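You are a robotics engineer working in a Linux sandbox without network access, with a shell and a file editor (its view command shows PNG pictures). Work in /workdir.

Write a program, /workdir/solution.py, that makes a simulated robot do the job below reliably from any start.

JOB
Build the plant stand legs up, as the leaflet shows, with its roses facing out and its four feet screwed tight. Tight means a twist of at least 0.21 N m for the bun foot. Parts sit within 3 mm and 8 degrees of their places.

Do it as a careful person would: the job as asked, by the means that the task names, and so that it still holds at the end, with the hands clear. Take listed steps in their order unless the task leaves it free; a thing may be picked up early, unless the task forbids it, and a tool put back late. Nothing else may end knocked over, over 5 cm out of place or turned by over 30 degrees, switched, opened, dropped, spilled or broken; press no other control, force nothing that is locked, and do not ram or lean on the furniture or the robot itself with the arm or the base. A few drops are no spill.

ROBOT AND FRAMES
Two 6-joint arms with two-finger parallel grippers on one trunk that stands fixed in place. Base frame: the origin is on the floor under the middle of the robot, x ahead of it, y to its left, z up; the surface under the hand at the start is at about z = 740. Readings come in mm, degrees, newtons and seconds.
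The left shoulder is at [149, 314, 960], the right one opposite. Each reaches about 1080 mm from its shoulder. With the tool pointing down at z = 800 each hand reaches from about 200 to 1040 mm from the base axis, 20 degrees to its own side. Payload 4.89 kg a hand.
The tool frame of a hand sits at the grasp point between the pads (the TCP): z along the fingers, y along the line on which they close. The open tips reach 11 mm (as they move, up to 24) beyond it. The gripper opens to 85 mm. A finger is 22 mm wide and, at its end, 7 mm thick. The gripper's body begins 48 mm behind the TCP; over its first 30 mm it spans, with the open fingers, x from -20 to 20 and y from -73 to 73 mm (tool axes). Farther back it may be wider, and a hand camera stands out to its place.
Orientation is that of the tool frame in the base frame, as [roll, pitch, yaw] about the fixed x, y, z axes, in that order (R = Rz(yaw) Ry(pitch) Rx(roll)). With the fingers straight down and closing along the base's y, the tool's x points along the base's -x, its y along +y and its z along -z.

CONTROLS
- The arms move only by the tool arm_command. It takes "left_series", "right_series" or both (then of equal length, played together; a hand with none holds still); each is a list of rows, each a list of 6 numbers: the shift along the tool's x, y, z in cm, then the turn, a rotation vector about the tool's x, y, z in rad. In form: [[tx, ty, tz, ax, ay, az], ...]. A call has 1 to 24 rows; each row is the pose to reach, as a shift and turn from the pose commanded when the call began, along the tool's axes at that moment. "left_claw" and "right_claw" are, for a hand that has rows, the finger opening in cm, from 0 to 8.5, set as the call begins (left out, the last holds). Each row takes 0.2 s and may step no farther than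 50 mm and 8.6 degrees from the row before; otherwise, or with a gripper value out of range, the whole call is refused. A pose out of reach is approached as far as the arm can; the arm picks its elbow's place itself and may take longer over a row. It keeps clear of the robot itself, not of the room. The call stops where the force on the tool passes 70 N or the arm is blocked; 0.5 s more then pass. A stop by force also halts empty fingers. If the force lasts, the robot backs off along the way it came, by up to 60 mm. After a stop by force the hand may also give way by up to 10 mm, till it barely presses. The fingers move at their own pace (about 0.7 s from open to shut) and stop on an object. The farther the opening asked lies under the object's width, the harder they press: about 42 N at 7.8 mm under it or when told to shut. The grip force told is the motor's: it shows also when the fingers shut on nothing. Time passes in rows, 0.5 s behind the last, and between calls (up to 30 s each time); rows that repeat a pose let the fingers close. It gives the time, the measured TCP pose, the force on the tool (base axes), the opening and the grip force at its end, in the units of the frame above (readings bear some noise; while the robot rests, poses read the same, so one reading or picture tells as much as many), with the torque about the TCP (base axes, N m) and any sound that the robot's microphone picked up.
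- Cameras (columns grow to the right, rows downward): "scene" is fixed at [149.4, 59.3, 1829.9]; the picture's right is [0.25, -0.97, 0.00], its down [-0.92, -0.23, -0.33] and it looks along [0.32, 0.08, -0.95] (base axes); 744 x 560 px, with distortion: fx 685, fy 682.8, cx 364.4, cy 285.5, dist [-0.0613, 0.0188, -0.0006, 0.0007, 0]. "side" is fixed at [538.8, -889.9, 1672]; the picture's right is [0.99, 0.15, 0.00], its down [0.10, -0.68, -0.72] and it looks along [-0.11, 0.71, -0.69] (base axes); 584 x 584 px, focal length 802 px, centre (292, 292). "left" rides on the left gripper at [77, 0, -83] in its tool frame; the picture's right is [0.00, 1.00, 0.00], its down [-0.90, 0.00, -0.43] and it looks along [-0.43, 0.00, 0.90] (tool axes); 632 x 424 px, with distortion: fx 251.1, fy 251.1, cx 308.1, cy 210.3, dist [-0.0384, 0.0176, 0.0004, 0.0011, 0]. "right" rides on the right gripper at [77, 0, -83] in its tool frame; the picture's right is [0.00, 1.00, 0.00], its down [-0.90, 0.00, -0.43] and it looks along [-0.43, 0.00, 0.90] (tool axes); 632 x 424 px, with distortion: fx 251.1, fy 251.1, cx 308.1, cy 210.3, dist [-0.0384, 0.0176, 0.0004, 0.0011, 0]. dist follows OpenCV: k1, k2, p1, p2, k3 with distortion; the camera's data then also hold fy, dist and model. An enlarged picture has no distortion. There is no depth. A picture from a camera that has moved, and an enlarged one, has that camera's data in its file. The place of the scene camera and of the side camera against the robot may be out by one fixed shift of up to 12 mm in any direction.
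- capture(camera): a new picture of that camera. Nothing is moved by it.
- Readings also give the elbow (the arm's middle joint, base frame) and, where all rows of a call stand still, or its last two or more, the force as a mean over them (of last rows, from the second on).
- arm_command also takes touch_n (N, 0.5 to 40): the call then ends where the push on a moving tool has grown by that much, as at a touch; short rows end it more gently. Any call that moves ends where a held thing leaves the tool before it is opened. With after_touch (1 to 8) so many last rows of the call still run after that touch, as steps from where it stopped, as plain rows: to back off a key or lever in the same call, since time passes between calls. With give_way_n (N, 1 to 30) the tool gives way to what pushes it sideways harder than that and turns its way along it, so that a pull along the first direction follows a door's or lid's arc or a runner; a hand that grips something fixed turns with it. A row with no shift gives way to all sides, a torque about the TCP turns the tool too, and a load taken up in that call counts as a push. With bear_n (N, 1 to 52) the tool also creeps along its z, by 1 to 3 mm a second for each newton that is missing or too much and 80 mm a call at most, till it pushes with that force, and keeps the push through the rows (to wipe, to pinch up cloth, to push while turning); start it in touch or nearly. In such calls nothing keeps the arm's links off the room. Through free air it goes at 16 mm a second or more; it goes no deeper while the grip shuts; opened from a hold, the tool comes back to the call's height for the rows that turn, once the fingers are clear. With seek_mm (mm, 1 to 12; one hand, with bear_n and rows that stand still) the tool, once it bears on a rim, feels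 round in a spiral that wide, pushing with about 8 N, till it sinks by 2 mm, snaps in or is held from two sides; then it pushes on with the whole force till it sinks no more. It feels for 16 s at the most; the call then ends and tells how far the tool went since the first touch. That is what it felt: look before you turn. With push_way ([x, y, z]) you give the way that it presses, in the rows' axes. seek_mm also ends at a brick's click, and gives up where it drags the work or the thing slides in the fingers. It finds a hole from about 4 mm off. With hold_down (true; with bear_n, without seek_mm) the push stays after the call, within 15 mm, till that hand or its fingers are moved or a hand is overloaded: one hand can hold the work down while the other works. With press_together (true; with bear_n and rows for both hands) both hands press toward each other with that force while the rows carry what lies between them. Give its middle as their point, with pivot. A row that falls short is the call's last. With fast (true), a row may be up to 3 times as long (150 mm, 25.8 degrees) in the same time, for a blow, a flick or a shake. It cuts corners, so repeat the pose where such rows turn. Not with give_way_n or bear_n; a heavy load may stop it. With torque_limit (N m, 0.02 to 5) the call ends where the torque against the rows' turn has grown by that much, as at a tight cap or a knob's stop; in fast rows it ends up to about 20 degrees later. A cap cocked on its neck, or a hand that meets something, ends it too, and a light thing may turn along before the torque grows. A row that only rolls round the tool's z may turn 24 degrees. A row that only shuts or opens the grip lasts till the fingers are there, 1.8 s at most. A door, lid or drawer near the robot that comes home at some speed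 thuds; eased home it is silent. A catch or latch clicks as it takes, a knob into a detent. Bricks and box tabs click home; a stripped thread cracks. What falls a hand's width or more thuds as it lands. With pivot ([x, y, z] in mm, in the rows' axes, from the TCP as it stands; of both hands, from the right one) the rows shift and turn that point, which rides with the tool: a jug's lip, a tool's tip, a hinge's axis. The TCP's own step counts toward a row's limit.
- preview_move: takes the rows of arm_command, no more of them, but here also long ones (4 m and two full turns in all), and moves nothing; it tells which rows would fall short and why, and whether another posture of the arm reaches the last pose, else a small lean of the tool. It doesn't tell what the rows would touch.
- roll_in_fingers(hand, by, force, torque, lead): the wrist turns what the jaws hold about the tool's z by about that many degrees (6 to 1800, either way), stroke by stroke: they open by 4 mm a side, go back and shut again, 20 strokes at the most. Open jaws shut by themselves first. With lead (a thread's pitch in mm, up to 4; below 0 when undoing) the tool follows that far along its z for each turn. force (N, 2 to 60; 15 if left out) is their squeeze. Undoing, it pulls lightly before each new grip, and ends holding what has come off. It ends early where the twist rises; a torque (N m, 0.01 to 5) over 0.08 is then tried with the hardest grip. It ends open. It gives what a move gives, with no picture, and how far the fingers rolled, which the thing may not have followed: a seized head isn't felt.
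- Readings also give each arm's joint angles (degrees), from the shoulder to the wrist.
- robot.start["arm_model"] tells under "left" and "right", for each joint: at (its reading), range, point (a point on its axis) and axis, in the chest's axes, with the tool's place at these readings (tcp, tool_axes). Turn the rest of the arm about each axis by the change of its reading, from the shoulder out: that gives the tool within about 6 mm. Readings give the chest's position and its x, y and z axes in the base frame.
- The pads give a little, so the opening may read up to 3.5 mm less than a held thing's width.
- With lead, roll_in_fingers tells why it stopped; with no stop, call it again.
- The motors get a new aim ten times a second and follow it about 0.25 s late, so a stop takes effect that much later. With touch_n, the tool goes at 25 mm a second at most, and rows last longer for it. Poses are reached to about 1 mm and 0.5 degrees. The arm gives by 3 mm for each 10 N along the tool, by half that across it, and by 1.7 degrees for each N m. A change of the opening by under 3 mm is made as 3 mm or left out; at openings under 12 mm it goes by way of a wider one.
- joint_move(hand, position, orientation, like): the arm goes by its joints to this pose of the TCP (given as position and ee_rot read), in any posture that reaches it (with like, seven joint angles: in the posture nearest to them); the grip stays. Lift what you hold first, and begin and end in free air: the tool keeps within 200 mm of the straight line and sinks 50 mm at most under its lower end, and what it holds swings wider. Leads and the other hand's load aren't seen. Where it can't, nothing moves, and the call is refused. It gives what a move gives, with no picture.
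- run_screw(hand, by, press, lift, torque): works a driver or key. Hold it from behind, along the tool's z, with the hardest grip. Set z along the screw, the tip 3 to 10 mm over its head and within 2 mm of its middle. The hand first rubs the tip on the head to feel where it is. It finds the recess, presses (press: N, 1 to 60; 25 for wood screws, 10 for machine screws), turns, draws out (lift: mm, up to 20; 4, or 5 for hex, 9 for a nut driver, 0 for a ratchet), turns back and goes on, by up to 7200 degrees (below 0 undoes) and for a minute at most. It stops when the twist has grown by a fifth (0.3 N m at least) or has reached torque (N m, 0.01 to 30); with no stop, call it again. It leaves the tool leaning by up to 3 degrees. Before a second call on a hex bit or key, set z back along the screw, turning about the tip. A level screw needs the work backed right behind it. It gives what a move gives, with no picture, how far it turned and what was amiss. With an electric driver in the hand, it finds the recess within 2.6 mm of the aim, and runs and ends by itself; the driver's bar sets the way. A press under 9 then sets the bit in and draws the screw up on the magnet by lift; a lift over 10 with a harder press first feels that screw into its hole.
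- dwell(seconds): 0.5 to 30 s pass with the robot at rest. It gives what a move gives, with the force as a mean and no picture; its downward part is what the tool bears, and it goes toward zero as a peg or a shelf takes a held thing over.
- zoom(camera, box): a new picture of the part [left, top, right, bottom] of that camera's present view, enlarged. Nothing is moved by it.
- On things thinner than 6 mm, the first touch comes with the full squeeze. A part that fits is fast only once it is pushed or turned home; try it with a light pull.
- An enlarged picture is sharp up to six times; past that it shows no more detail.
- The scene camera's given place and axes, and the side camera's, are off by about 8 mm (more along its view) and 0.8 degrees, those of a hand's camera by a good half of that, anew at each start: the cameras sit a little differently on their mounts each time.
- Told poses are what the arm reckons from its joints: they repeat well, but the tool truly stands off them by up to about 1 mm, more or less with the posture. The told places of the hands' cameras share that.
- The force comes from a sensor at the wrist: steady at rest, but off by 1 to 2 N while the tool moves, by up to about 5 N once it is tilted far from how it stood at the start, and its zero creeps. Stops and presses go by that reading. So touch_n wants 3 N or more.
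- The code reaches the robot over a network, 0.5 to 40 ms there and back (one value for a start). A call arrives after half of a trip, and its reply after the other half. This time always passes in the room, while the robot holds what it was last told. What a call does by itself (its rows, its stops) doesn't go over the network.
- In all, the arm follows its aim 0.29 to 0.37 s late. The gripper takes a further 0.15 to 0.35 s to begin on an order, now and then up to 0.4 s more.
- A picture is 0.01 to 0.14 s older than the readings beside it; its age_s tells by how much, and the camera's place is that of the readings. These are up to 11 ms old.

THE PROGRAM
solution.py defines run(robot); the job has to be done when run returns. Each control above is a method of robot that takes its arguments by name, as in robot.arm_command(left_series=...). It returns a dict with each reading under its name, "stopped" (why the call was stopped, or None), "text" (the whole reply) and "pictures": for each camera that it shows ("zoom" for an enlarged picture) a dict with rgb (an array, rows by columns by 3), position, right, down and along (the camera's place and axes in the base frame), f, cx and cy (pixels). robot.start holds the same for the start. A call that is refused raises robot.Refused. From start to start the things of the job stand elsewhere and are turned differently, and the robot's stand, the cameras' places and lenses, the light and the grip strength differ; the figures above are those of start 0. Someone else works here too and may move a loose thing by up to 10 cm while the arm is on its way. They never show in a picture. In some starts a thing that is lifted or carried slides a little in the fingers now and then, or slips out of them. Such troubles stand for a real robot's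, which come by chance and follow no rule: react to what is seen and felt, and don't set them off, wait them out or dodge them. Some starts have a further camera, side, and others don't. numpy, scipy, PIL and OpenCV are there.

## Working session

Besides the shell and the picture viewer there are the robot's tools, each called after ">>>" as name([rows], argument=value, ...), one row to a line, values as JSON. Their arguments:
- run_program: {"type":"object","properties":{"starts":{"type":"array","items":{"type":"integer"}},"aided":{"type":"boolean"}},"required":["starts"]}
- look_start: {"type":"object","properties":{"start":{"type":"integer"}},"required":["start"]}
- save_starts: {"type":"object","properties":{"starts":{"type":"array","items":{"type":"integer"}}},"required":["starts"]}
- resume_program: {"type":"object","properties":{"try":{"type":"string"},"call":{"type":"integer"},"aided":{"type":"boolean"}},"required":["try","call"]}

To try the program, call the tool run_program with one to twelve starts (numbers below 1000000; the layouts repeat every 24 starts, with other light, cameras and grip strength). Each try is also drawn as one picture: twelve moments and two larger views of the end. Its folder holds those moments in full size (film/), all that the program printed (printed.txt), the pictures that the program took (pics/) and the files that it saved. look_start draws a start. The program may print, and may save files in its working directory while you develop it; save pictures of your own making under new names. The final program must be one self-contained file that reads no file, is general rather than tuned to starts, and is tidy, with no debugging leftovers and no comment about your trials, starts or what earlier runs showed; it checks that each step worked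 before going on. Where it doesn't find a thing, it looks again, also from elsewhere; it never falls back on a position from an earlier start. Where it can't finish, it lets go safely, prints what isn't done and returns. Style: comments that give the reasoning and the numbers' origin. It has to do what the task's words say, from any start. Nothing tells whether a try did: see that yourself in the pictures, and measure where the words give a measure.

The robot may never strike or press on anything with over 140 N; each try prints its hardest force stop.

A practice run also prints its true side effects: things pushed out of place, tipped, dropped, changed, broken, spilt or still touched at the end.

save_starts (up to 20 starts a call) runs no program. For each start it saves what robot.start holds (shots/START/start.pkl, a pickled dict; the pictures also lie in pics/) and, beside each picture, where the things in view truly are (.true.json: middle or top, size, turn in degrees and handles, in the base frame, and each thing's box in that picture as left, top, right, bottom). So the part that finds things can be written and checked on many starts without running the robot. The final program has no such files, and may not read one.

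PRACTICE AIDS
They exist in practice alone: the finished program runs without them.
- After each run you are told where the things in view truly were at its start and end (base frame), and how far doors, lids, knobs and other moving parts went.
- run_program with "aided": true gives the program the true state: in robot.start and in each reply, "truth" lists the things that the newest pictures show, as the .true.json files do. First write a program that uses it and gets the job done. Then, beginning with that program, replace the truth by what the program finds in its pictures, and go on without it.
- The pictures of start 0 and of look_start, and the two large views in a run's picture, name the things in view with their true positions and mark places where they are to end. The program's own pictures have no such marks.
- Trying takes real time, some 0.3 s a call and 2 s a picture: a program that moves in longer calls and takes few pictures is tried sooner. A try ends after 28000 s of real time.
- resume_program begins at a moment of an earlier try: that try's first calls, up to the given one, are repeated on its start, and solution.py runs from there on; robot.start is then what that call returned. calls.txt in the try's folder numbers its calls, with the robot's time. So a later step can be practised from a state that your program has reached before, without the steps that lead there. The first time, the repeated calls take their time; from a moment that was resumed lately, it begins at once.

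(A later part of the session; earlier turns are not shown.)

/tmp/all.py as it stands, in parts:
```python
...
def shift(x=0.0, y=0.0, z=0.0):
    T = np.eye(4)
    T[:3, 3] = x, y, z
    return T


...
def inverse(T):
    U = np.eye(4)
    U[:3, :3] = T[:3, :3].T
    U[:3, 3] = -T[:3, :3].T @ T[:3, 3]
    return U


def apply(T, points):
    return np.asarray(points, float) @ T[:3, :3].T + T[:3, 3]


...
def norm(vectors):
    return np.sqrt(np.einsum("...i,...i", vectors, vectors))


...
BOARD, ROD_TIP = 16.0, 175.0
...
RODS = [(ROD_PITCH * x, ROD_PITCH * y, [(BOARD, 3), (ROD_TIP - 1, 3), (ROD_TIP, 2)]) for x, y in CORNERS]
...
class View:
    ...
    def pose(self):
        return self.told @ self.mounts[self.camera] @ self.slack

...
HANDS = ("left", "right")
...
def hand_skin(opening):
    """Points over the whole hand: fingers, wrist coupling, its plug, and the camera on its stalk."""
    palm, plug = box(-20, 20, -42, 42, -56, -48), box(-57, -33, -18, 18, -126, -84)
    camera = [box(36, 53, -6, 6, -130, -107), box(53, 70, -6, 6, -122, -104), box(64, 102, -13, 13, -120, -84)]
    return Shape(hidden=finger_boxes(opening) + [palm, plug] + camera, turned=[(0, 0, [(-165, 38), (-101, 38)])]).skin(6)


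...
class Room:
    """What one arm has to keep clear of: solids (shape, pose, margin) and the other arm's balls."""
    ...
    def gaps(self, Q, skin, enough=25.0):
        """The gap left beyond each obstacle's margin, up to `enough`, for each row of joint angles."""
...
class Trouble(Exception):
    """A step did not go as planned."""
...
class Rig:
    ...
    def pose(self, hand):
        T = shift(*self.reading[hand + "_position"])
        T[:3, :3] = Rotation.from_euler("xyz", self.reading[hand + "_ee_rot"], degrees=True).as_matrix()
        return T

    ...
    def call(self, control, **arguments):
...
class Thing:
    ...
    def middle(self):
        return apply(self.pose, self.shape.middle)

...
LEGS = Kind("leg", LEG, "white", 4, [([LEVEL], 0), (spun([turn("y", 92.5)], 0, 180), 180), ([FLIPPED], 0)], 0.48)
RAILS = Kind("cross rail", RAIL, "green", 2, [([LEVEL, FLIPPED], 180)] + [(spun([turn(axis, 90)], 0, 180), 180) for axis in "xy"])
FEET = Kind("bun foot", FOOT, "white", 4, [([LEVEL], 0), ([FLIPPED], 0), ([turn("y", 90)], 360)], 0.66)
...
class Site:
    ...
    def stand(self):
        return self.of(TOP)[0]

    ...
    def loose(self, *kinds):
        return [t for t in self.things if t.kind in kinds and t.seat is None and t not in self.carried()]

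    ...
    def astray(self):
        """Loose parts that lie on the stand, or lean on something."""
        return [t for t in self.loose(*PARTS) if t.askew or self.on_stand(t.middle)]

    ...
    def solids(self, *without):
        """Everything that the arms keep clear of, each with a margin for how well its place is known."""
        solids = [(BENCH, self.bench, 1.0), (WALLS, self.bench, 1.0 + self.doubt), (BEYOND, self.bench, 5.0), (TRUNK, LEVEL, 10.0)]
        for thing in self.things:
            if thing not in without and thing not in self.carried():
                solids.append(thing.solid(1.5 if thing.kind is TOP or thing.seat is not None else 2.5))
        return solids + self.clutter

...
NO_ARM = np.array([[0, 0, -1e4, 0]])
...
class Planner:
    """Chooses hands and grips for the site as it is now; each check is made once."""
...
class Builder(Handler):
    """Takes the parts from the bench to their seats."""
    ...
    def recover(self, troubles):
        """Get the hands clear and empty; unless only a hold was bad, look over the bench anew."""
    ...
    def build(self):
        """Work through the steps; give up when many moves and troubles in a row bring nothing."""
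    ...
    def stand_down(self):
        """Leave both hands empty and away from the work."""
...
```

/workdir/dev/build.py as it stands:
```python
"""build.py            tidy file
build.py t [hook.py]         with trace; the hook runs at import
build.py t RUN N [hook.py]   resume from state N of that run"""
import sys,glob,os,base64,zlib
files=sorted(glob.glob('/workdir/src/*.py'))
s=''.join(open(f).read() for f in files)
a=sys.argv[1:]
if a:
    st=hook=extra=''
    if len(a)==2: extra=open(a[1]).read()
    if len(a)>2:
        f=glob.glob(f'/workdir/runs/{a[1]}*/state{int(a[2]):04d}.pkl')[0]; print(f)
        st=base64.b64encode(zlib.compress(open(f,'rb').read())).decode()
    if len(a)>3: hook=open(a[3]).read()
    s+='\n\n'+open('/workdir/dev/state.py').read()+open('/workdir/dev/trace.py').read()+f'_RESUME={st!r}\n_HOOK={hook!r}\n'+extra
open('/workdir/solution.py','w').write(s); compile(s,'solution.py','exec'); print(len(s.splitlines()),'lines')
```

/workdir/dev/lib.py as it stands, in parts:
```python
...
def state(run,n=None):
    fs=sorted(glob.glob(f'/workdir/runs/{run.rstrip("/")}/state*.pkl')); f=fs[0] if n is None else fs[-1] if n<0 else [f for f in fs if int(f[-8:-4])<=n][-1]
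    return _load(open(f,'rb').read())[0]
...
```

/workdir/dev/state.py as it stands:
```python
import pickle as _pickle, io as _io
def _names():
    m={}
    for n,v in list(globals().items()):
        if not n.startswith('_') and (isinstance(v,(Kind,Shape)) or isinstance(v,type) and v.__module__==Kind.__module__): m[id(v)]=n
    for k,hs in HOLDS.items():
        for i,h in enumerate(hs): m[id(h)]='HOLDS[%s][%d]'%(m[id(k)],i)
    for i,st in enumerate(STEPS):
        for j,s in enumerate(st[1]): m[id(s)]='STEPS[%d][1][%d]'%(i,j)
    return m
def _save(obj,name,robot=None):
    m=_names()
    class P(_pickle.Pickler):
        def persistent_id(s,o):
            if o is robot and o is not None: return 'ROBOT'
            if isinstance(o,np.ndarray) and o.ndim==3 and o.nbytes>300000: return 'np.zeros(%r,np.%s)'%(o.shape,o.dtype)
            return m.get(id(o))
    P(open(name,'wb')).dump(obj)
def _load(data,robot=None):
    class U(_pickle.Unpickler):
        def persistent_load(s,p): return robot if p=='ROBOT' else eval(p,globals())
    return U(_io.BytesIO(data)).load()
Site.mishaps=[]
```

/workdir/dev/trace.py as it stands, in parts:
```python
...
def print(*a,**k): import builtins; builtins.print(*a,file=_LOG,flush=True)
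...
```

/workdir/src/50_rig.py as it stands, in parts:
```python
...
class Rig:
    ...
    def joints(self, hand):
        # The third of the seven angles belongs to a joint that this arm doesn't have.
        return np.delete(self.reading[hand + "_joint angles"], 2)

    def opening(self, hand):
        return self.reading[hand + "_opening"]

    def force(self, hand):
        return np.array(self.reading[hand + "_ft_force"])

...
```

```bash
cd /workdir; N=24 python3 dev/brief.py 042; wc -l < /tmp/tumble3.txt; grep -E 'FAIL|LOOP|Error' /tmp/tumble3.txt | cut -c1-150; grep proud runs/042_start110/log.txt | tail -4 | tr '\n' ' '
```

```text
== 042_start108
  > c91 corner block [596. 621. 761.] left lean -20 z 9 cost 1.3
    c94 TROUBLE the corner block is no longer where it was
  > c133 corner block [814. 733. 761.] left lean 20 z 9 cost 1.9
    c141 set down at [612. 537. 741.]
  > c179 apron [569. 419. 761.] left lean 0 z 13 cost 0.4
    c219 proud -2.0
  > c222 apron [693. -31. 761.] left lean 0 z 13 cost 0.4
    c263 proud -1.9
  > c354 leg [906. 630. 789.] left lean 0 z 57 cost 0.1
    c362 held 0.53 [-0.2 0.2 -0.5 0.6]
  > c464 cross rail [725. 68. 747.] left lean 0 z 2 cost 3.6
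    c505 proud -2.4
  > c508 cross rail [776. 25. 748.] left lean -180 z 10 cost 0.1
    c549 proud -2.4
  > c552 bun foot [530. 628. 754.] left lean 0 z 4 cost 0.1
    c583 proud -2.2
  > c587 bun foot [572. 688. 754.] left lean 0 z 4 cost 0.1
    c618 proud -2.1
  > c622 bun foot [1005. 688. 755.] left lean 20 z 6 cost 0.7
    c630 set down at [731. 57. 741.]
  > c640 bun foot [731. 57. 755.] left lean 0 z 4 cost 0.0
    c671 proud -1.9
  > c675 bun foot [667. 776. 754.] left lean 32 z 8 cost 4.5
    c683 set down at [641. 12. 741.]
  > c693 bun foot [641. 12. 755.] left lean 0 z 4 cost 0.0
    c703 sight True C slip 4.3 0.2
    c705 TROUBLE the bun foot sits too badly in the fingers
    c705 set down at [731. 57. 741.]
    c707 sight True slip 4.1 0.4
  > c714 bun foot [731. 57. 755.] left lean 0 z 4 cost 0.0
    c745 proud -2.1
    The stand is built and its feet are tight.
    c750 end cpu 83
== 042_start110
  > c62 corner block [561. 464. 761.] left lean -20 z 9 cost 0.6
    c70 TROUBLE the fingers shut to 14 mm on the corner block
  > c141 corner block [721. 675. 761.] left lean -20 z 9 cost 1.3
    c150 set down at [628. 501. 741.]
  > c476 cross rail [746. 28. 747.] left lean 0 z 2 cost 1.6
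    c485 TROUBLE the cross rail has slipped out of the fingers
    c504 NOTE askew at [801. -16. 741.] 5 []
    c513 NOTE askew at [654. -47. 741.] 5 [('cross rail', 0.9, array([713., -25., 759.]), 0)]
  > c513 cross rail [713. -25. 759.] right lean 0 z -4 cost 0.0
    c523 set down at [597. 336. 741.]
  > c689 bun foot [628. 668. 754.] left lean 20 z 6 cost 0.6
    c697 set down at [821. 6. 741.]
  > c738 bun foot [791. 666. 754.] left lean 20 z 6 cost 0.8
    c746 set down at [821. 6. 741.]
  > c756 bun foot [821. 6. 754.] left lean 0 z 4 cost 0.0
    The stand is built and its feet are tight.
    c792 end cpu 117
288
3/37 side [ 246. -524.] footTr-22>-22(1) up FAIL T=129
4/34 side [ 362. -258.] Tr2>2(0) side FAIL T=105
4/37 side [ 246. -524.] footTr23>23(1) up FAIL T=154
1831 c650    proud -0.9 2328 c685    proud -1.3 2754 c734    proud -0.7 3211 c787    proud -1.0 
```

```bash
cd /workdir; cat > /tmp/h108.py <<'E'
b.rig.call('dwell',seconds=.5)
for h in HANDS: b.rig.aim[h]=b.rig.pose(h); b.parked[h]=False
leg=min(b.site.loose(LEGS),key=lambda t:norm(t.middle[:2]-[906,628])); leg.pose=shift(-38,-84,100)@leg.pose; leg.lost=True
b.recover([Trouble('x')])
_sl=Builder.steps_left
Builder.steps_left=lambda s:(x for x in _sl(s) if x[0] is LEGS)
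b.build(); b.stand_down()
E
python3 dev/build.py t 042_start108 354 /tmp/h108.py
```

```text
/workdir/runs/042_start108/state0354.pkl
3018 lines
```

>>> resume_program(try="041_start108", call=356)

```text
start 108: the program ran to its end; ended at 810 s after 178 calls; force stops 0; side effects: none; picture: runs/043_start108/film.png
truly, at the start (base frame, mm): stand top middle [735.0, 386.0, 828.0], turned -79.0 degrees; corner block middle [596.0, 619.0, 760.0], turned 72.0 degrees; rose apron middle [569.0, 418.0, 760.0], turned 108.0 degrees; turned leg middle [906.0, 628.0, 787.0], turned 78.0 degrees; corner block middle [539.0, 531.0, 760.0], turned 16.0 degrees; rose apron middle [698.0, 182.0, 766.0], turned -96.0 degrees; turned leg middle [660.0, 686.0, 787.0], turned -135.0 degrees; corner block middle [580.0, 271.0, 760.0], turned -168.0 degrees; rose apron middle [694.0, -32.0, 760.0], turned -11.0 degrees; turned leg middle [720.0, 690.0, 787.0], turned 152.0 degrees; corner block middle [814.0, 731.0, 760.0], turned 176.0 degrees; rose apron middle [837.0, 168.0, 766.0], turned -96.0 degrees; turned leg middle [669.0, 616.0, 787.0], turned -60.0 degrees; cross rail middle [726.0, 66.0, 746.0], turned 1.0 degrees; cross rail middle [776.0, 24.0, 746.0], turned 3.0 degrees; bun foot middle [530.0, 626.0, 753.0], turned 32.0 degrees
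truly, at the end (base frame, mm): stand top middle [735.0, 386.0, 828.0], turned -79.0 degrees; corner block middle [650.0, 442.0, 776.0], turned -79.0 degrees; rose apron middle [721.0, 458.0, 776.0], turned -168.0 degrees; turned leg middle [792.0, 471.0, 843.0], turned -148.0 degrees; corner block middle [679.0, 300.0, 776.0], turned 12.0 degrees; rose apron middle [662.0, 372.0, 776.0], turned -78.0 degrees; turned leg middle [679.0, 301.0, 843.0], turned -174.0 degrees; corner block middle [821.0, 329.0, 776.0], turned 101.0 degrees; rose apron middle [749.0, 313.0, 776.0], turned 12.0 degrees; turned leg middle [651.0, 442.0, 843.0], turned 144.0 degrees; corner block middle [791.0, 471.0, 776.0], turned -168.0 degrees; rose apron middle [808.0, 400.0, 776.0], turned 102.0 degrees; turned leg middle [820.0, 329.0, 843.0], turned -83.0 degrees; cross rail middle [726.0, 66.0, 746.0], turned 1.0 degrees; cross rail middle [776.0, 24.0, 746.0], turned 3.0 degrees; bun foot middle [530.0, 626.0, 753.0], turned 32.0 degrees
```

```bash
cd /workdir; N=24 python3 dev/brief.py 043; grep -E "PICK|rake" runs/043_start108/log.txt | cut -c1-120
```

```text
== 043_start108
    c355 TROUBLE x
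  > c364 leg [868. 545. 756.] left lean 89 z 76 cost 0.0
    c371 set down at [571. 513. 758.]
  > c380 leg [669. 618. 789.] left lean 0 z 57 cost 1.1
    c388 sight True slip 16.9 1.2
    c390 sight True C slip 19.1 0.5
  > c405 leg [720. 692. 789.] left lean 20 z 62 cost 0.6
    c413 sight True slip 22.8 1.1
    c413 TROUBLE the leg has slid in the fingers
    c414 set down at [626. -63. 741.]
    c417 sight True slip 21.0 0.9
  > c424 leg [626. -63. 789.] left lean 0 z 57 cost 0.0
    c433 TROUBLE the leg has slipped out of the fingers
  > c502 leg [612. 537. 756.] left lean 60 z 52 cost 1.0
    c532 end cpu 93
 695 c364 PICK leg [868. 545. 756.] left lean 89 z 76 cost 0.0
 745 c380 PICK leg [669. 618. 789.] left lean 0 z 57 cost 1.1
 810 c405 PICK leg [720. 692. 789.] left lean 20 z 62 cost 0.6
 861 c424 PICK leg [626. -63. 789.] left lean 0 z 57 cost 0.0
 893 c443 PICK leg [692. 194. 795.] left lean 0 z 57 cost 0.1
 973 c473 PICK leg [660. 688. 789.] left lean 20 z 62 cost 0.7
1046 c502 PICK leg [612. 537. 756.] left lean 60 z 52 cost 1.0
```

```bash
cd /workdir; cat > /tmp/h108b.py <<'E'
b.rig.call('dwell',seconds=.5)
for h in HANDS: b.rig.aim[h]=b.rig.pose(h); b.parked[h]=False
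leg=min(b.site.loose(LEGS),key=lambda t:norm(t.middle[:2]-[906,628])); leg.pose=shift(-38,-84,100)@leg.pose; leg.lost=True
b.recover([Trouble('x')])
_sq=Planner.squeeze_in
Planner.squeeze_in=lambda s,p,*a:(-9,None) if norm(p.middle[:2]-[868,544])<15 else _sq(s,p,*a)
_sl=Builder.steps_left
Builder.steps_left=lambda s:(x for x in _sl(s) if x[0] is LEGS and x[2]>3)
b.build(); b.stand_down()
E
python3 dev/build.py t 042_start108 354 /tmp/h108b.py
```

```text
/workdir/runs/042_start108/state0354.pkl
3018 lines
```

>>> resume_program(try="041_start108", call=356)

```text
start 108: the program ran to its end; ended at 652 s after 78 calls; force stops 0; side effects: none; picture: runs/044_start108/film.png
truly, at the start (base frame, mm): stand top middle [735.0, 386.0, 828.0], turned -79.0 degrees; corner block middle [596.0, 619.0, 760.0], turned 72.0 degrees; rose apron middle [569.0, 418.0, 760.0], turned 108.0 degrees; turned leg middle [906.0, 628.0, 787.0], turned 78.0 degrees; corner block middle [539.0, 531.0, 760.0], turned 16.0 degrees; rose apron middle [698.0, 182.0, 766.0], turned -96.0 degrees; turned leg middle [660.0, 686.0, 787.0], turned -135.0 degrees; corner block middle [580.0, 271.0, 760.0], turned -168.0 degrees; rose apron middle [694.0, -32.0, 760.0], turned -11.0 degrees; turned leg middle [720.0, 690.0, 787.0], turned 152.0 degrees; corner block middle [814.0, 731.0, 760.0], turned 176.0 degrees; rose apron middle [837.0, 168.0, 766.0], turned -96.0 degrees; turned leg middle [669.0, 616.0, 787.0], turned -60.0 degrees; cross rail middle [726.0, 66.0, 746.0], turned 1.0 degrees; cross rail middle [776.0, 24.0, 746.0], turned 3.0 degrees; bun foot middle [530.0, 626.0, 753.0], turned 32.0 degrees
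truly, at the end (base frame, mm): stand top middle [735.0, 386.0, 828.0], turned -79.0 degrees; corner block middle [650.0, 442.0, 776.0], turned -79.0 degrees; rose apron middle [721.0, 458.0, 776.0], turned -168.0 degrees; turned leg middle [893.0, 679.0, 754.0], turned 171.0 degrees; corner block middle [679.0, 300.0, 776.0], turned 12.0 degrees; rose apron middle [662.0, 372.0, 776.0], turned -78.0 degrees; turned leg middle [660.0, 686.0, 787.0], turned -135.0 degrees; corner block middle [821.0, 329.0, 776.0], turned 101.0 degrees; rose apron middle [749.0, 313.0, 776.0], turned 12.0 degrees; turned leg middle [720.0, 690.0, 787.0], turned 152.0 degrees; corner block middle [791.0, 471.0, 776.0], turned -168.0 degrees; rose apron middle [808.0, 400.0, 776.0], turned 102.0 degrees; turned leg middle [820.0, 329.0, 843.0], turned -91.0 degrees; cross rail middle [726.0, 66.0, 746.0], turned 1.0 degrees; cross rail middle [927.0, -5.0, 746.0], turned 30.0 degrees; bun foot middle [530.0, 626.0, 753.0], turned 32.0 degrees
```

```bash
cd /workdir; N=24 python3 dev/brief.py 044; grep -E "PICK|rake" runs/044_start108/log.txt | cut -c1-120
cat > /tmp/hinj.py <<'E'
_sb=Builder.sight_built; _cnt={}
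def _inj(self,hand,part,fresh=False):
    r=_sb(self,hand,part,fresh)
    if fresh:
        _cnt[part.kind]=_cnt.get(part.kind,0)+1
        if _cnt[part.kind] in ((1,3) if part.kind is RAILS else (3,)):
            part.seat,part.lost=None,True; raise Trouble('injected '+part.kind.name)
    return r
Builder.sight_built=_inj
_sl=Builder.steps_left
Builder.steps_left=lambda s:(x for x in _sl(s) if x[0] is not FEET)
b.build(); b.stand_down()
E
python3 dev/build.py t 042_start110 62 /tmp/hinj.py
```

```text
== 044_start108
    c355 TROUBLE x
  > c364 cross rail [776. 25. 748.] left lean 135 z 2 cost 5.8
    c373 NOTE rake leg [868. 545. 756.] [ -99. 0. -12. -150.]
    c384 set down at [926. -4. 754.]
  > c406 leg [669. 618. 789.] left lean 0 z 57 cost 1.1
    c432 end cpu 25
  25 c364 PICK cross rail [776.  25. 748.] left lean 135 z 2 cost 5.8
  50 c373 NOTE rake leg [868. 545. 756.] [ -99.    0.  -12. -150.]
 160 c406 PICK leg [669. 618. 789.] left lean 0 z 57 cost 1.1
/workdir/runs/042_start110/state0062.pkl
3018 lines
```

>>> resume_program(try="042_start110", call=62)

```text
start 110: the program ran to its end; ended at 1306 s after 550 calls; force stops 0; side effects: none; picture: runs/045_start110/film.png
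truly, at the start (base frame, mm): stand top middle [764.0, 333.0, 828.0], turned -90.0 degrees; corner block middle [642.0, 478.0, 760.0], turned 35.0 degrees; rose apron middle [603.0, 141.0, 766.0], turned -92.0 degrees; turned leg middle [569.0, 621.0, 787.0], turned 79.0 degrees; corner block middle [561.0, 464.0, 760.0], turned -159.0 degrees; rose apron middle [673.0, 139.0, 766.0], turned -92.0 degrees; turned leg middle [591.0, 341.0, 787.0], turned -55.0 degrees; corner block middle [569.0, 259.0, 760.0], turned 133.0 degrees; rose apron middle [743.0, 137.0, 766.0], turned -92.0 degrees; turned leg middle [951.0, 696.0, 787.0], turned -53.0 degrees; corner block middle [720.0, 675.0, 760.0], turned 162.0 degrees; rose apron middle [813.0, 135.0, 766.0], turned -92.0 degrees; turned leg middle [875.0, 684.0, 787.0], turned -96.0 degrees; cross rail middle [747.0, 29.0, 746.0], turned -1.0 degrees; cross rail middle [646.0, -27.0, 746.0], turned 5.0 degrees; bun foot middle [627.0, 668.0, 753.0], turned 127.0 degrees
truly, at the end (base frame, mm): stand top middle [763.0, 333.0, 828.0], turned -90.0 degrees; corner block middle [691.0, 261.0, 776.0], turned 0.0 degrees; rose apron middle [838.0, 333.0, 776.0], turned 90.0 degrees; turned leg middle [569.0, 621.0, 787.0], turned 79.0 degrees; corner block middle [836.0, 405.0, 776.0], turned 178.0 degrees; rose apron middle [673.0, 139.0, 766.0], turned -92.0 degrees; turned leg middle [591.0, 341.0, 787.0], turned -55.0 degrees; corner block middle [691.0, 405.0, 776.0], turned -90.0 degrees; rose apron middle [763.0, 260.0, 776.0], turned 0.0 degrees; turned leg middle [951.0, 696.0, 787.0], turned -53.0 degrees; corner block middle [836.0, 261.0, 776.0], turned 89.0 degrees; rose apron middle [763.0, 407.0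, 776.0], turned 180.0 degrees; turned leg middle [875.0, 684.0, 787.0], turned -96.0 degrees; cross rail middle [747.0, 29.0, 746.0], turned -1.0 degrees; cross rail middle [646.0, -27.0, 746.0], turned 5.0 degrees; bun foot middle [627.0, 668.0, 753.0], turned 127.0 degrees
```

```bash
cd /workdir; N=22 python3 dev/brief.py 045; grep -E "TROUBLE" runs/045_start110/log.txt | cut -c1-110 | tail -8
```

```text
== 045_start110
  > c62 corner block [561. 464. 761.] left lean -20 z 9 cost 0.6
    c70 TROUBLE the fingers shut to 14 mm on the corner block
  > c135 corner block [721. 675. 761.] left lean -20 z 9 cost 1.3
    c144 set down at [628. 501. 741.]
  > c153 corner block [628. 501. 761.] left lean -20 z 9 cost 0.9
    c183 TROUBLE injected corner block
    c202 NOTE askew at [763. 333. 741.] 5 [('corner block', 0.89, array([836., 261., 777.]), 179)]
  > c202 corner block [836. 261. 777.] left lean 40 z 14 cost 6.3
    c212 set down at [628. 501. 741.]
    c214 sight True slip 4.1 2.0
  > c339 apron [601. 141. 767.] left lean 0 z 25 cost 0.4
    c384 TROUBLE injected apron
    c403 NOTE askew at [845. 336. 741.] 5 [('apron', 0.87, array([838., 332., 776.]), 1)]
  > c403 apron [838. 332. 776.] left lean 0 z 10 cost 0.0
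    c408 TROUBLE the left hand stopped: row 21 (left hand): the force on the tool changed by as much as was asked; the commanded pose now lies on the row'
  > c419 apron [838. 332. 776.] left lean -4 z 10 cost 0.0
    c424 TROUBLE the left hand stopped: row 8 (left hand): the force on the tool changed by as much as was asked; the commanded pose now lies on the row's
  > c435 apron [838. 332. 776.] left lean -5 z 10 cost 0.0
    c440 TROUBLE the left hand stopped: row 8 (left hand): the force on the tool changed by as much as was asked; the commanded pose now lies on the row's
    c460 NOTE askew at [845. 336. 741.] 5 [('apron', 0.73, array([834., 332., 777.]), 0)]
  > c463 apron [838. 332. 777.] left lean -3 z 10 cost 0.0
    c467 TROUBLE the left hand stopped: row 9 (left hand): the force on the tool changed by as much as was asked; the commanded pose now lies on the row's
  > c478 apron [838. 332. 777.] left lean -3 z 10 cost 0.0
    c483 TROUBLE the left hand stopped: row 8 (left hand): the force on the tool changed by as much as was asked; the commanded pose now lies on the row's
  > c494 apron [838. 332. 777.] left lean -3 z 10 cost 0.0
    c499 TROUBLE the left hand stopped: row 8 (left hand): the force on the tool changed by as much as was asked; the commanded pose now lies on the row's
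    c519 NOTE askew at [845. 336. 741.] 5 [('apron', 0.75, array([833., 332., 777.]), 1)]
  > c522 apron [838. 332. 777.] left lean -3 z 10 cost 0.0
    c526 TROUBLE the left hand stopped: row 8 (left hand): the force on the tool changed by as much as was asked; the commanded pose now lies on the row's
  > c537 apron [838. 332. 777.] left lean -3 z 10 cost 0.0
    c542 TROUBLE the left hand stopped: row 8 (left hand): the force on the tool changed by as much as was asked; the commanded pose now lies on the row's
  > c553 apron [838. 332. 777.] left lean -3 z 10 cost 0.0
    c558 TROUBLE the left hand stopped: row 8 (left hand): the force on the tool changed by as much as was asked; the commanded pose now lies on the row's
    c578 NOTE askew at [845. 336. 741.] 5 [('apron', 0.75, array([834., 332., 777.]), 1)]
  > c581 apron [838. 332. 777.] left lean -3 z 10 cost 0.0
    c585 TROUBLE the left hand stopped: row 8 (left hand): the force on the tool changed by as much as was asked; the commanded pose now lies on the row's
  > c596 apron [838. 332. 777.] left lean -3 z 10 cost 0.0
    c601 TROUBLE the left hand stopped: row 8 (left hand): the force on the tool changed by as much as was asked; the commanded pose now lies on the row's
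1570 c467 TROUBLE the left hand stopped: stopped in row 9 (left hand): the force on the tool changed by as muc
1717 c483 TROUBLE the left hand stopped: stopped in row 8 (left hand): the force on the tool changed by as muc
1861 c499 TROUBLE the left hand stopped: stopped in row 8 (left hand): the force on the tool changed by as muc
2171 c526 TROUBLE the left hand stopped: stopped in row 8 (left hand): the force on the tool changed by as muc
2315 c542 TROUBLE the left hand stopped: stopped in row 8 (left hand): the force on the tool changed by as muc
2456 c558 TROUBLE the left hand stopped: stopped in row 8 (left hand): the force on the tool changed by as muc
2745 c585 TROUBLE the left hand stopped: stopped in row 8 (left hand): the force on the tool changed by as muc
2893 c601 TROUBLE the left hand stopped: stopped in row 8 (left hand): the force on the tool changed by as muc
```

```bash
cd /workdir; cat > /tmp/s110.py <<'E'
import sys; sys.path.insert(0,'/workdir/dev'); sys.path.insert(0,'/tmp')
from lib import *
for n,m in ((408,403),(424,419)):
    b=state('045_start110/',n); site,rig=b.site,b.rig; T=rig.pose('left')
    tips=apply(inverse(T)@site.stand.pose,[(x,y,ROD_TIP) for x,y,_ in RODS])
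    p=site.astray()[0]
    print(n,'tool',T[:3,3],T[:3,2],'open',rig.opening('left'),'force',rig.force('left'),rig.reading['left_torque'],'\ntips',tips[np.argsort(norm(tips))[:2]].tolist().__repr__()[:200],'\napron',apply(inverse(T),p.middle),(inverse(T)@p.pose)[:3,0])
    for t in tips[np.argsort(norm(tips))[:2]]: print(t.round(1),norm(hand_skin(24)-t).min())
    room=Room(rig.arms['left'],site.solids(),NO_ARM); print(room.gaps(rig.joints('left')[None],hand_skin(24),12.).round(1))
E
grep -n "def state" -A6 dev/lib.py; OMP_NUM_THREADS=1 python3 /tmp/s110.py 2>&1 | grep -v "^tips"; grep -n "    def play" -A32 src/50_rig.py
```

```text
100:def state(run,n=None):
101-    fs=sorted(glob.glob(f'/workdir/runs/{run.rstrip("/")}/state*.pkl')); f=fs[0] if n is None else fs[-1] if n<0 else [f for f in fs if int(f[-8:-4])<=n][-1]
102-    return _load(open(f,'rb').read())[0]
103-def full(run,n):
104-    f=[f for f in sorted(glob.glob(f'/workdir/runs/{run}/state*.pkl')) if int(f[-8:-4])<=n][-1]
105-    return _load(open(f,'rb').read())
106-def nm(shape): return next((n for n,v in globals().items() if v is shape),'?')
408 tool [838.  325.8 830.8] [ 0.01  0.   -1.  ] open 26.4 force [-0.5 -0.2  1.3] [0.07, -0.07, 0.03] 
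apron [ 5.83 -0.37 54.35] [1.   0.   0.01]
[-65.3  -2.8 -85.4] 8.847631216569413
[ 78.7  -1.7 -85.2] 2.1768266211112075
[[12.  12.  12.  12.  -2.8 12.  12.  12.  12.  12.  12.  12.  12.  12.  12.  12.  12.  12.  12.  12.  12.  12.  12.  12.  12.   8.2 12.  12.  12.  12.  12.
  12. ]]
424 tool [835.3 334.3 824.3] [-0.    0.07 -1.  ] open 26.4 force [-0.5 -0.3  0.7] [0.1, -0.08, 0.02] 
apron [-5.86  2.61 47.54] [ 1.   -0.    0.08]
[ 76.3  -0.  -86.7] 4.018112772648594
[-67.4  -0.9 -96.7] 10.424412063662858
[[12.  12.  12.  12.  -1.5 12.  12.  12.  12.  12.  12.  12.  12.  12.  12.  12.  12.  12.  12.  12.  12.  12.  12.  12.  12.   2.6 12.  12.  12.  12.  12.
  12. ]]
73:    def play(self, hand, poses, opening=None, **options):
74-        """Pass through tool poses; gives the reason for a stop, or None."""
75-        if opening is not None:
76-            options[hand + "_claw"] = float(opening) / 10
77-        # A call takes 24 rows; 21 rows of 8 degrees keep its rotation vectors under half a turn.
78-        for first in range(0, len(poses), 21):
79-            rows = poses[first:first + 21]
80-            stopped = self.call("arm_command", **self._rows(hand, rows), **options)["stopped"]
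81-            # The arm follows its aim to about 1 mm; after a stop or a larger miss, go on from where it is.
82-            miss, twist = apart(rows[-1], self.pose(hand))
83-            self.aim[hand] = self.pose(hand) if stopped or miss > 2.5 or twist > 1.5 else rows[-1]
84-            if stopped:
85-                return stopped
86-            if miss > 8 or twist > 5:
87-                return "fell short"
88-        return None
89-
90-    def bear_down(self, hand, force, steps, **options):
91-        """Push straight down with a force while the tool goes through these sideways steps."""
92-        poses = [shift(*step) @ self.aim[hand] for step in steps]
93-        self.call("arm_command", **self._rows(hand, poses), bear_n=force, push_way=(-self.aim[hand][2, :3]).tolist(), **options)
94-        self.aim[hand] = self.pose(hand)
95-
96-    def glide(self, hand, goal, stride=25.0, **options):
97-        """Move the tool in a straight line; gives the reason for a stop, or None."""
98-        return self.play(hand, straight(self.aim[hand], goal, stride), **options)
99-
100-    def grip(self, hand, opening):
101-        """Open or shut the fingers and wait for them; gives the opening reached."""
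102-        self.play(hand, [self.aim[hand]], opening)
103-        for _ in range(4):
104-            before = self.opening(hand)
105-            self.play(hand, [self.aim[hand]])
```

```bash
cd /workdir; wc -l src/*; cat src/40_arm.py
```

```text
    17 src/00_head.py
    81 src/10_geom.py
   146 src/20_shapes.py
    75 src/25_parts.py
   265 src/30_vision.py
   246 src/40_arm.py
   186 src/50_rig.py
    92 src/60_bench.py
   432 src/65_survey.py
   156 src/70_site.py
   439 src/75_plan.py
   204 src/80_crew.py
   173 src/85_work.py
   358 src/90_build.py
  2870 total

# ---------------------------------------------------------------- the arms and their room

HANDS = ("left", "right")
# The beam that carries the arms, and the mast behind it.
TRUNK = Shape(hidden=[box(-140, 165, -555, 555, 700, 800), box(-160, 60, -110, 110, 800, 2000)])
# A part that tips in the fingers turns about the patch where the pads' ends press on it.
PADS = shift(z=17)


def tip_reach(opening):
    """How far the fingertips lie beyond the TCP: each finger swings on a 57 mm link."""
    return np.sqrt(57.0 ** 2 - (opening / 2 - 5) ** 2) - 32.3


def finger_boxes(opening):
    """Both fingers with their links, and the palm, in the tool frame; measured with the other hand's camera."""
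    h, tip = opening / 2, tip_reach(opening)
    elbow = 64.5 + 0.13 * opening
    finger = [box(-11, 11, h, h + 7.5, tip - 38, tip), box(-9, 9, h, h + 14, tip - 45, tip - 6.5),
              box(-15, 15, h + 2, h + 34, tip - 62, tip - 44), box(-19.5, 19.5, h / 2 + 4, h + 12, -90, tip - 52),
              box(-15, 15, h + 15, (h + 34 + elbow) / 2, -80, tip - 58), box(-15, 15, 40, elbow, -98, tip - 76)]
    return finger + [np.sort(b * [1, -1, 1], 0) for b in finger] + [box(-20, 20, -42, 42, -105, -56), box(-3, 3, -42, 42, -56, -48)]


@functools.cache
def hand_skin(opening):
    """Points over the whole hand: fingers, wrist coupling, its plug, and the camera on its stalk."""
    palm, plug = box(-20, 20, -42, 42, -56, -48), box(-57, -33, -18, 18, -126, -84)
    camera = [box(36, 53, -6, 6, -130, -107), box(53, 70, -6, 6, -122, -104), box(64, 102, -13, 13, -120, -84)]
    return Shape(hidden=finger_boxes(opening) + [palm, plug] + camera, turned=[(0, 0, [(-165, 38), (-101, 38)])]).skin(6)


class Arm:
    """A six-joint arm whose right one mirrors the left; lengths come from the robot's own arm model."""

    def __init__(self, hand, start):
        model = start["arm_model"][hand]
        self.mirror = np.array([1.0, 1.0 if hand == "left" else -1.0, 1.0])
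        points = np.array(model["point"]) * self.mirror
        self.base = points[0] + np.array(start["chest position"]) * self.mirror
        sideways = np.array(model["axis"][1]) * self.mirror
        sideways *= -np.sign(sideways @ (points[1] - points[0]))
        self.offsets = (points - points[0]) @ sideways
        flat = points - np.outer(self.offsets, sideways)
        self.upper, self.fore = norm(flat[3] - flat[1]), norm(flat[4] - flat[3])
        self.wrist = abs((points[6] - points[5]) @ (np.array(model["axis"][5]) * self.mirror))
        self.tool = abs((np.array(model["tcp"]) - model["point"][5]) @ np.array(model["axis"][6]))
        self.shoulder = self.base * self.mirror
        # No fingertip gets farther from the shoulder than this.
        self.reach = np.hypot(self.upper + self.fore + np.hypot(self.wrist, self.tool), self.offsets[5]) + 30
        # Stay off the joints' ends, the stretched elbow and the wrist's two singular angles.
        self.limits = np.delete(np.array(model["range"]), 2, 0) + [6, -6]
        self.limits[2, 0], self.limits[4] = 10, (20, 160)

    def solve(self, T):
        """Joint angles (elbow up) for a tool pose, or None."""
        x, z, tcp = T[:3, 0] * self.mirror, T[:3, 2] * self.mirror, T[:3, 3] * self.mirror
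        centre = tcp - self.tool * z - self.base
        radius = np.hypot(*centre[:2])
        if radius < 1.4 * abs(self.offsets[5]):
            return None
        swing = np.arctan2(centre[1], centre[0]) - np.arcsin(self.offsets[5] / radius)
        ahead, side = np.array([[np.cos(swing), np.sin(swing), 0], [-np.sin(swing), np.cos(swing), 0]])
        pitch = np.arctan2(-z @ ahead, -z[2])
        link = np.cos(pitch) * ahead - [0, 0, np.sin(pitch)]
        end = centre - self.wrist * link
        r, h = end @ ahead, end[2]
        cos = (r * r + h * h - self.upper ** 2 - self.fore ** 2) / (2 * self.upper * self.fore)
        if abs(cos) > 1:
            return None
        bend = np.arccos(cos)
        lift = np.arctan2(r, h) - np.arctan2(self.fore * np.sin(bend), self.upper + self.fore * cos)
        roll = np.arctan2(np.cross(link, x) @ z, -link @ x)
        q = np.degrees([-swing, lift, bend, lift + bend - pitch, np.arccos(np.clip(-z @ side, -1, 1)), roll])
        return q if np.all((q >= self.limits[:, 0]) & (q <= self.limits[:, 1])) else None

    def play(self, Q):
        """How far the joints are from their limits, at the least."""
        return np.minimum(Q - self.limits[:, 0], self.limits[:, 1] - Q).min()

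    def place(self, Q, skin=np.zeros((1, 3))):
        """Tool poses for rows of joint angles, and balls (x, y, z, radius) that cover the links and a skin's far ends."""
        swing, lift, bend, dip, fold, roll = np.radians(np.atleast_2d(Q)).T[:, :, None]
        up = np.array([0, 0, 1.0])
        ahead = np.cos(swing) * [1, 0, 0] - np.sin(swing) * [0, 1, 0]
        side = np.cross(up, ahead)
        elbow = self.base + self.upper * (np.sin(lift) * ahead + np.cos(lift) * up)
        end = elbow + self.fore * (np.sin(lift + bend) * ahead + np.cos(lift + bend) * up)
        pitch = lift + bend - dip
        link = np.cos(pitch) * ahead - np.sin(pitch) * up
        z = -np.sin(fold) * (np.sin(pitch) * ahead + np.cos(pitch) * up) - np.cos(fold) * side
        x = -np.cos(roll) * link + np.sin(roll) * np.cross(z, link)
        knee = end + self.offsets[5] * side
        centre = knee + self.wrist * link
        tcp = centre + self.tool * z
        outer, inner = self.offsets[1] * side, self.offsets[3] * side
        base = self.base + 0 * side
        # Tubes and joint housings from the shoulder out, the radii 3 mm up for the dips between balls; then the hand.
        # Touched against a wall, the forearm proves as thick as its elbow all along, and 12 mm longer than it looks.
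        links = [(base - 130 * up, base + 15 * up, 66, 3), (base, base + 1.15 * outer, 66, 3),
                 (base + outer, elbow + outer, 62, 12), (elbow + 1.15 * outer, elbow + inner, 66, 4),
                 (elbow + inner, end + inner + 12 * unit(end - elbow), 61, 15), (end + inner + 25 * side, knee, 43, 7),
                 (knee - 25 * link, centre, 43, 6), (centre - 25 * z, centre + 80 * z, 42, 6),
                 (tcp - 130 * z, tcp - 20 * z, 62, 3), (tcp - 100 * z + 83 * x, tcp - 115 * z + 55 * x, 25, 2)]
        # The right hand's y axis is not the mirror image of the left one's.
        y = np.cross(z, x) * self.mirror[1]
        links += [(end, end, 5, 1) for a, b, c in skin[[skin[:, 0].argmin(), skin[:, 0].argmax(), skin[:, 2].argmax()]]
                  for end in [tcp + a * x + b * y + c * z]]
        balls = []
        for a, b, radius, n in links:
            middles = (a[:, None] + np.linspace(0, 1, n)[:, None] * (b - a)[:, None]) * self.mirror
            balls.append(np.concatenate([middles, np.full(middles.shape[:2] + (1,), radius)], 2))
        T = np.tile(np.eye(4), (len(x), 1, 1))
        T[:, :3, 0], T[:, :3, 2], T[:, :3, 3] = x * self.mirror, z * self.mirror, tcp * self.mirror
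        T[:, :3, 1] = np.cross(T[:, :3, 2], T[:, :3, 0])
        return T, np.concatenate(balls, 1)


# Slices of the balls that Arm.place gives.
INNER_LINKS, MOVING_LINKS, HAND_BALLS = slice(0, 34), slice(6, 56), slice(56, None)
# About how many mm the hand moves for one degree of each joint.
LEVERS = np.array([12, 12, 9, 5, 4, 2])


def ball_gap(a, b):
    """Least gap between two sets of balls, for each row of the first."""
    return (norm(a[:, :, None, :3] - b[..., None, :, :3]) - a[:, :, None, 3] - b[..., None, :, 3]).min((1, 2))


def waypoints(a, b):
    """Joint angles from a to b, so close that nothing on the arm moves over 12 mm from one to the next."""
    return np.linspace(a, b, int(np.abs(b - a) @ LEVERS / 12) + 2)


class Room:
    """What one arm has to keep clear of: solids (shape, pose, margin) and the other arm's balls."""

    def __init__(self, arm, solids, other_arm):
        self.arm, self.other_arm = arm, other_arm
        self.solids = [(shape, inverse(T), margin) for shape, T, margin in solids]

    def gaps(self, Q, skin, enough=25.0):
        """The gap left beyond each obstacle's margin, up to `enough`, for each row of joint angles."""
        T, balls = self.arm.place(Q, skin)
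        links = balls[:, MOVING_LINKS]
        gaps = np.full((len(self.solids) + 2, len(T)), enough)
        gaps[-1] = ball_gap(balls[:, 6:], self.other_arm) - 30
        gaps[-2] = ball_gap(balls[:, HAND_BALLS], balls[:, INNER_LINKS])
        middle = np.array([15.0, 0.0, -70.0])
        spread = norm(skin - middle).max()
        middles = T[:, :3, :3] @ middle + T[:, :3, 3]
        for gap, (shape, U, margin) in zip(gaps, self.solids):
            for points, radii, rows in self._near(shape, U, margin + enough, T, skin, middles, spread, links):
                np.minimum.at(gap, rows, shape.distance(points) - radii - margin)
        return np.minimum(gaps.T, enough)

    @staticmethod
    def _near(shape, U, reach, T, skin, middles, spread, links):
        """The points of hand and links that come near a solid, in its frame, with radii and rows."""
        def outside(points):
            return largest(np.abs(points - shape.middle) - (shape.bounds[1] - shape.middle))

        points = apply(U, links[..., :3])
        near = outside(points) < links[..., 3] + reach
        if near.any():
            yield points[near], links[..., 3][near], np.nonzero(near)[0]
        rows = np.flatnonzero(outside(apply(U, middles)) < spread + reach)
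        if len(rows):
            local = U @ T[rows]
            points = skin @ local[:, :3, :3].transpose(0, 2, 1) + local[:, None, :3, 3]
            near = outside(points) < reach
            if near.any():
                yield points[near], 0.0, rows[np.nonzero(near)[0]]

    def gap_along(self, poses, skin, enough=8.0):
        """Least gap at these tool poses; far below zero where the arm cannot take one of them."""
        Q = [self.arm.solve(T) for T in poses]
        if any(q is None for q in Q):
            return -1000.0
        return self.gaps(np.array(Q), skin, enough).min()

    def is_free(self, a, b, skin, margin):
        """Whether the straight way between two sets of joint angles keeps the margin."""
        Q = waypoints(a, b)
        return all(np.all(self.gaps(Q[k::4], skin, 13.0) >= margin) for k in (2, 0, 1, 3) if k < len(Q))

    def _advance(self, a, b, skin, margin):
        """The joint angles to which that way keeps the margin, with some steps to spare; None if it hardly begins."""
        Q = waypoints(a, b)
        for first in range(0, len(Q), 12):
            free = np.all(self.gaps(Q[first:first + 12], skin, 13.0) >= margin, 1)
            if not free.all():
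                last = first + free.argmin() - 3
                return Q[last] if last > 1 else None
        return b

    def route(self, start, goal, skin, thorough=True):
        """Joint angles to pass through from start to goal, or None."""
        ends = np.array([start, goal])
        # Keep 12 mm in hand; where an end of the way is nearer to an obstacle, come no nearer than that.
        margin = np.minimum(12.0, self.gaps(ends, skin).min(0) - 0.5)
        if self.is_free(start, goal, skin, margin):
            return [start, goal]
        # Next simplest is up, across and down; near full stretch the arm has to draw in as it rises.
        tools = self.arm.place(ends)[0]
        inward = unit((self.arm.shoulder - tools[:, :3, 3]) * [1, 1, 0])
        for rise, draw in itertools.product((0, 40, 80, 130, 190), (0, 70, 160)):
            top = tools[:, 2, 3].max() + rise
            raised = [self.arm.solve(shift(*draw * d + [0, 0, top - T[2, 3]]) @ T) for T, d in zip(tools, inward)]
            if all(q is not None for q in raised):
                way = [start, *raised, goal]
                if all(self.is_free(a, b, skin, margin) for a, b in zip(way, way[1:])):
                    return self._shorten(way, skin, margin)
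        way = self._grow_trees(start, goal, skin, margin) if thorough else None
        return way and self._shorten(way, skin, margin)

    def _shorten(self, way, skin, margin):
        short, at = [way[0]], 0
        while at < len(way) - 1:
            at = next(k for k in range(len(way) - 1, at, -1) if k == at + 1 or self.is_free(way[at], way[k], skin, margin))
            short.append(way[at])
        return short

    def _grow_trees(self, start, goal, skin, margin):
        """Random trees from both ends, over postures in which the fingers still point downward."""
        random = np.random.default_rng(int(100 * np.abs(start).sum()))
        trees = [[[start]], [[goal]]]
        low, high = np.minimum(start, goal), np.maximum(start, goal)
        slack = np.array([30, 35, 40, 50, 30, 60])
        low, high = np.maximum(low - slack, self.arm.limits[:, 0]), np.minimum(high + slack, self.arm.limits[:, 1])
        for k in range(1500):
            aim = random.uniform(low, high)
            aim[3] = np.clip(aim[1] + aim[2] - random.uniform(-60, 60), *self.arm.limits[3])
            reached = []
            for tree in trees[k % 2], trees[1 - k % 2]:
                branch = tree[np.argmin(np.abs(np.array([b[-1] for b in tree]) - aim) @ LEVERS)]
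                aim = self._advance(branch[-1], aim, skin, margin)
                if aim is None:
                    break
                tree.append(branch + [aim])
                reached.append(tree[-1])
            if len(reached) == 2 and reached[0][-1] is aim:
                first, second = reached[::-1] if k % 2 else reached
                return first + second[-2::-1]
        return None
```

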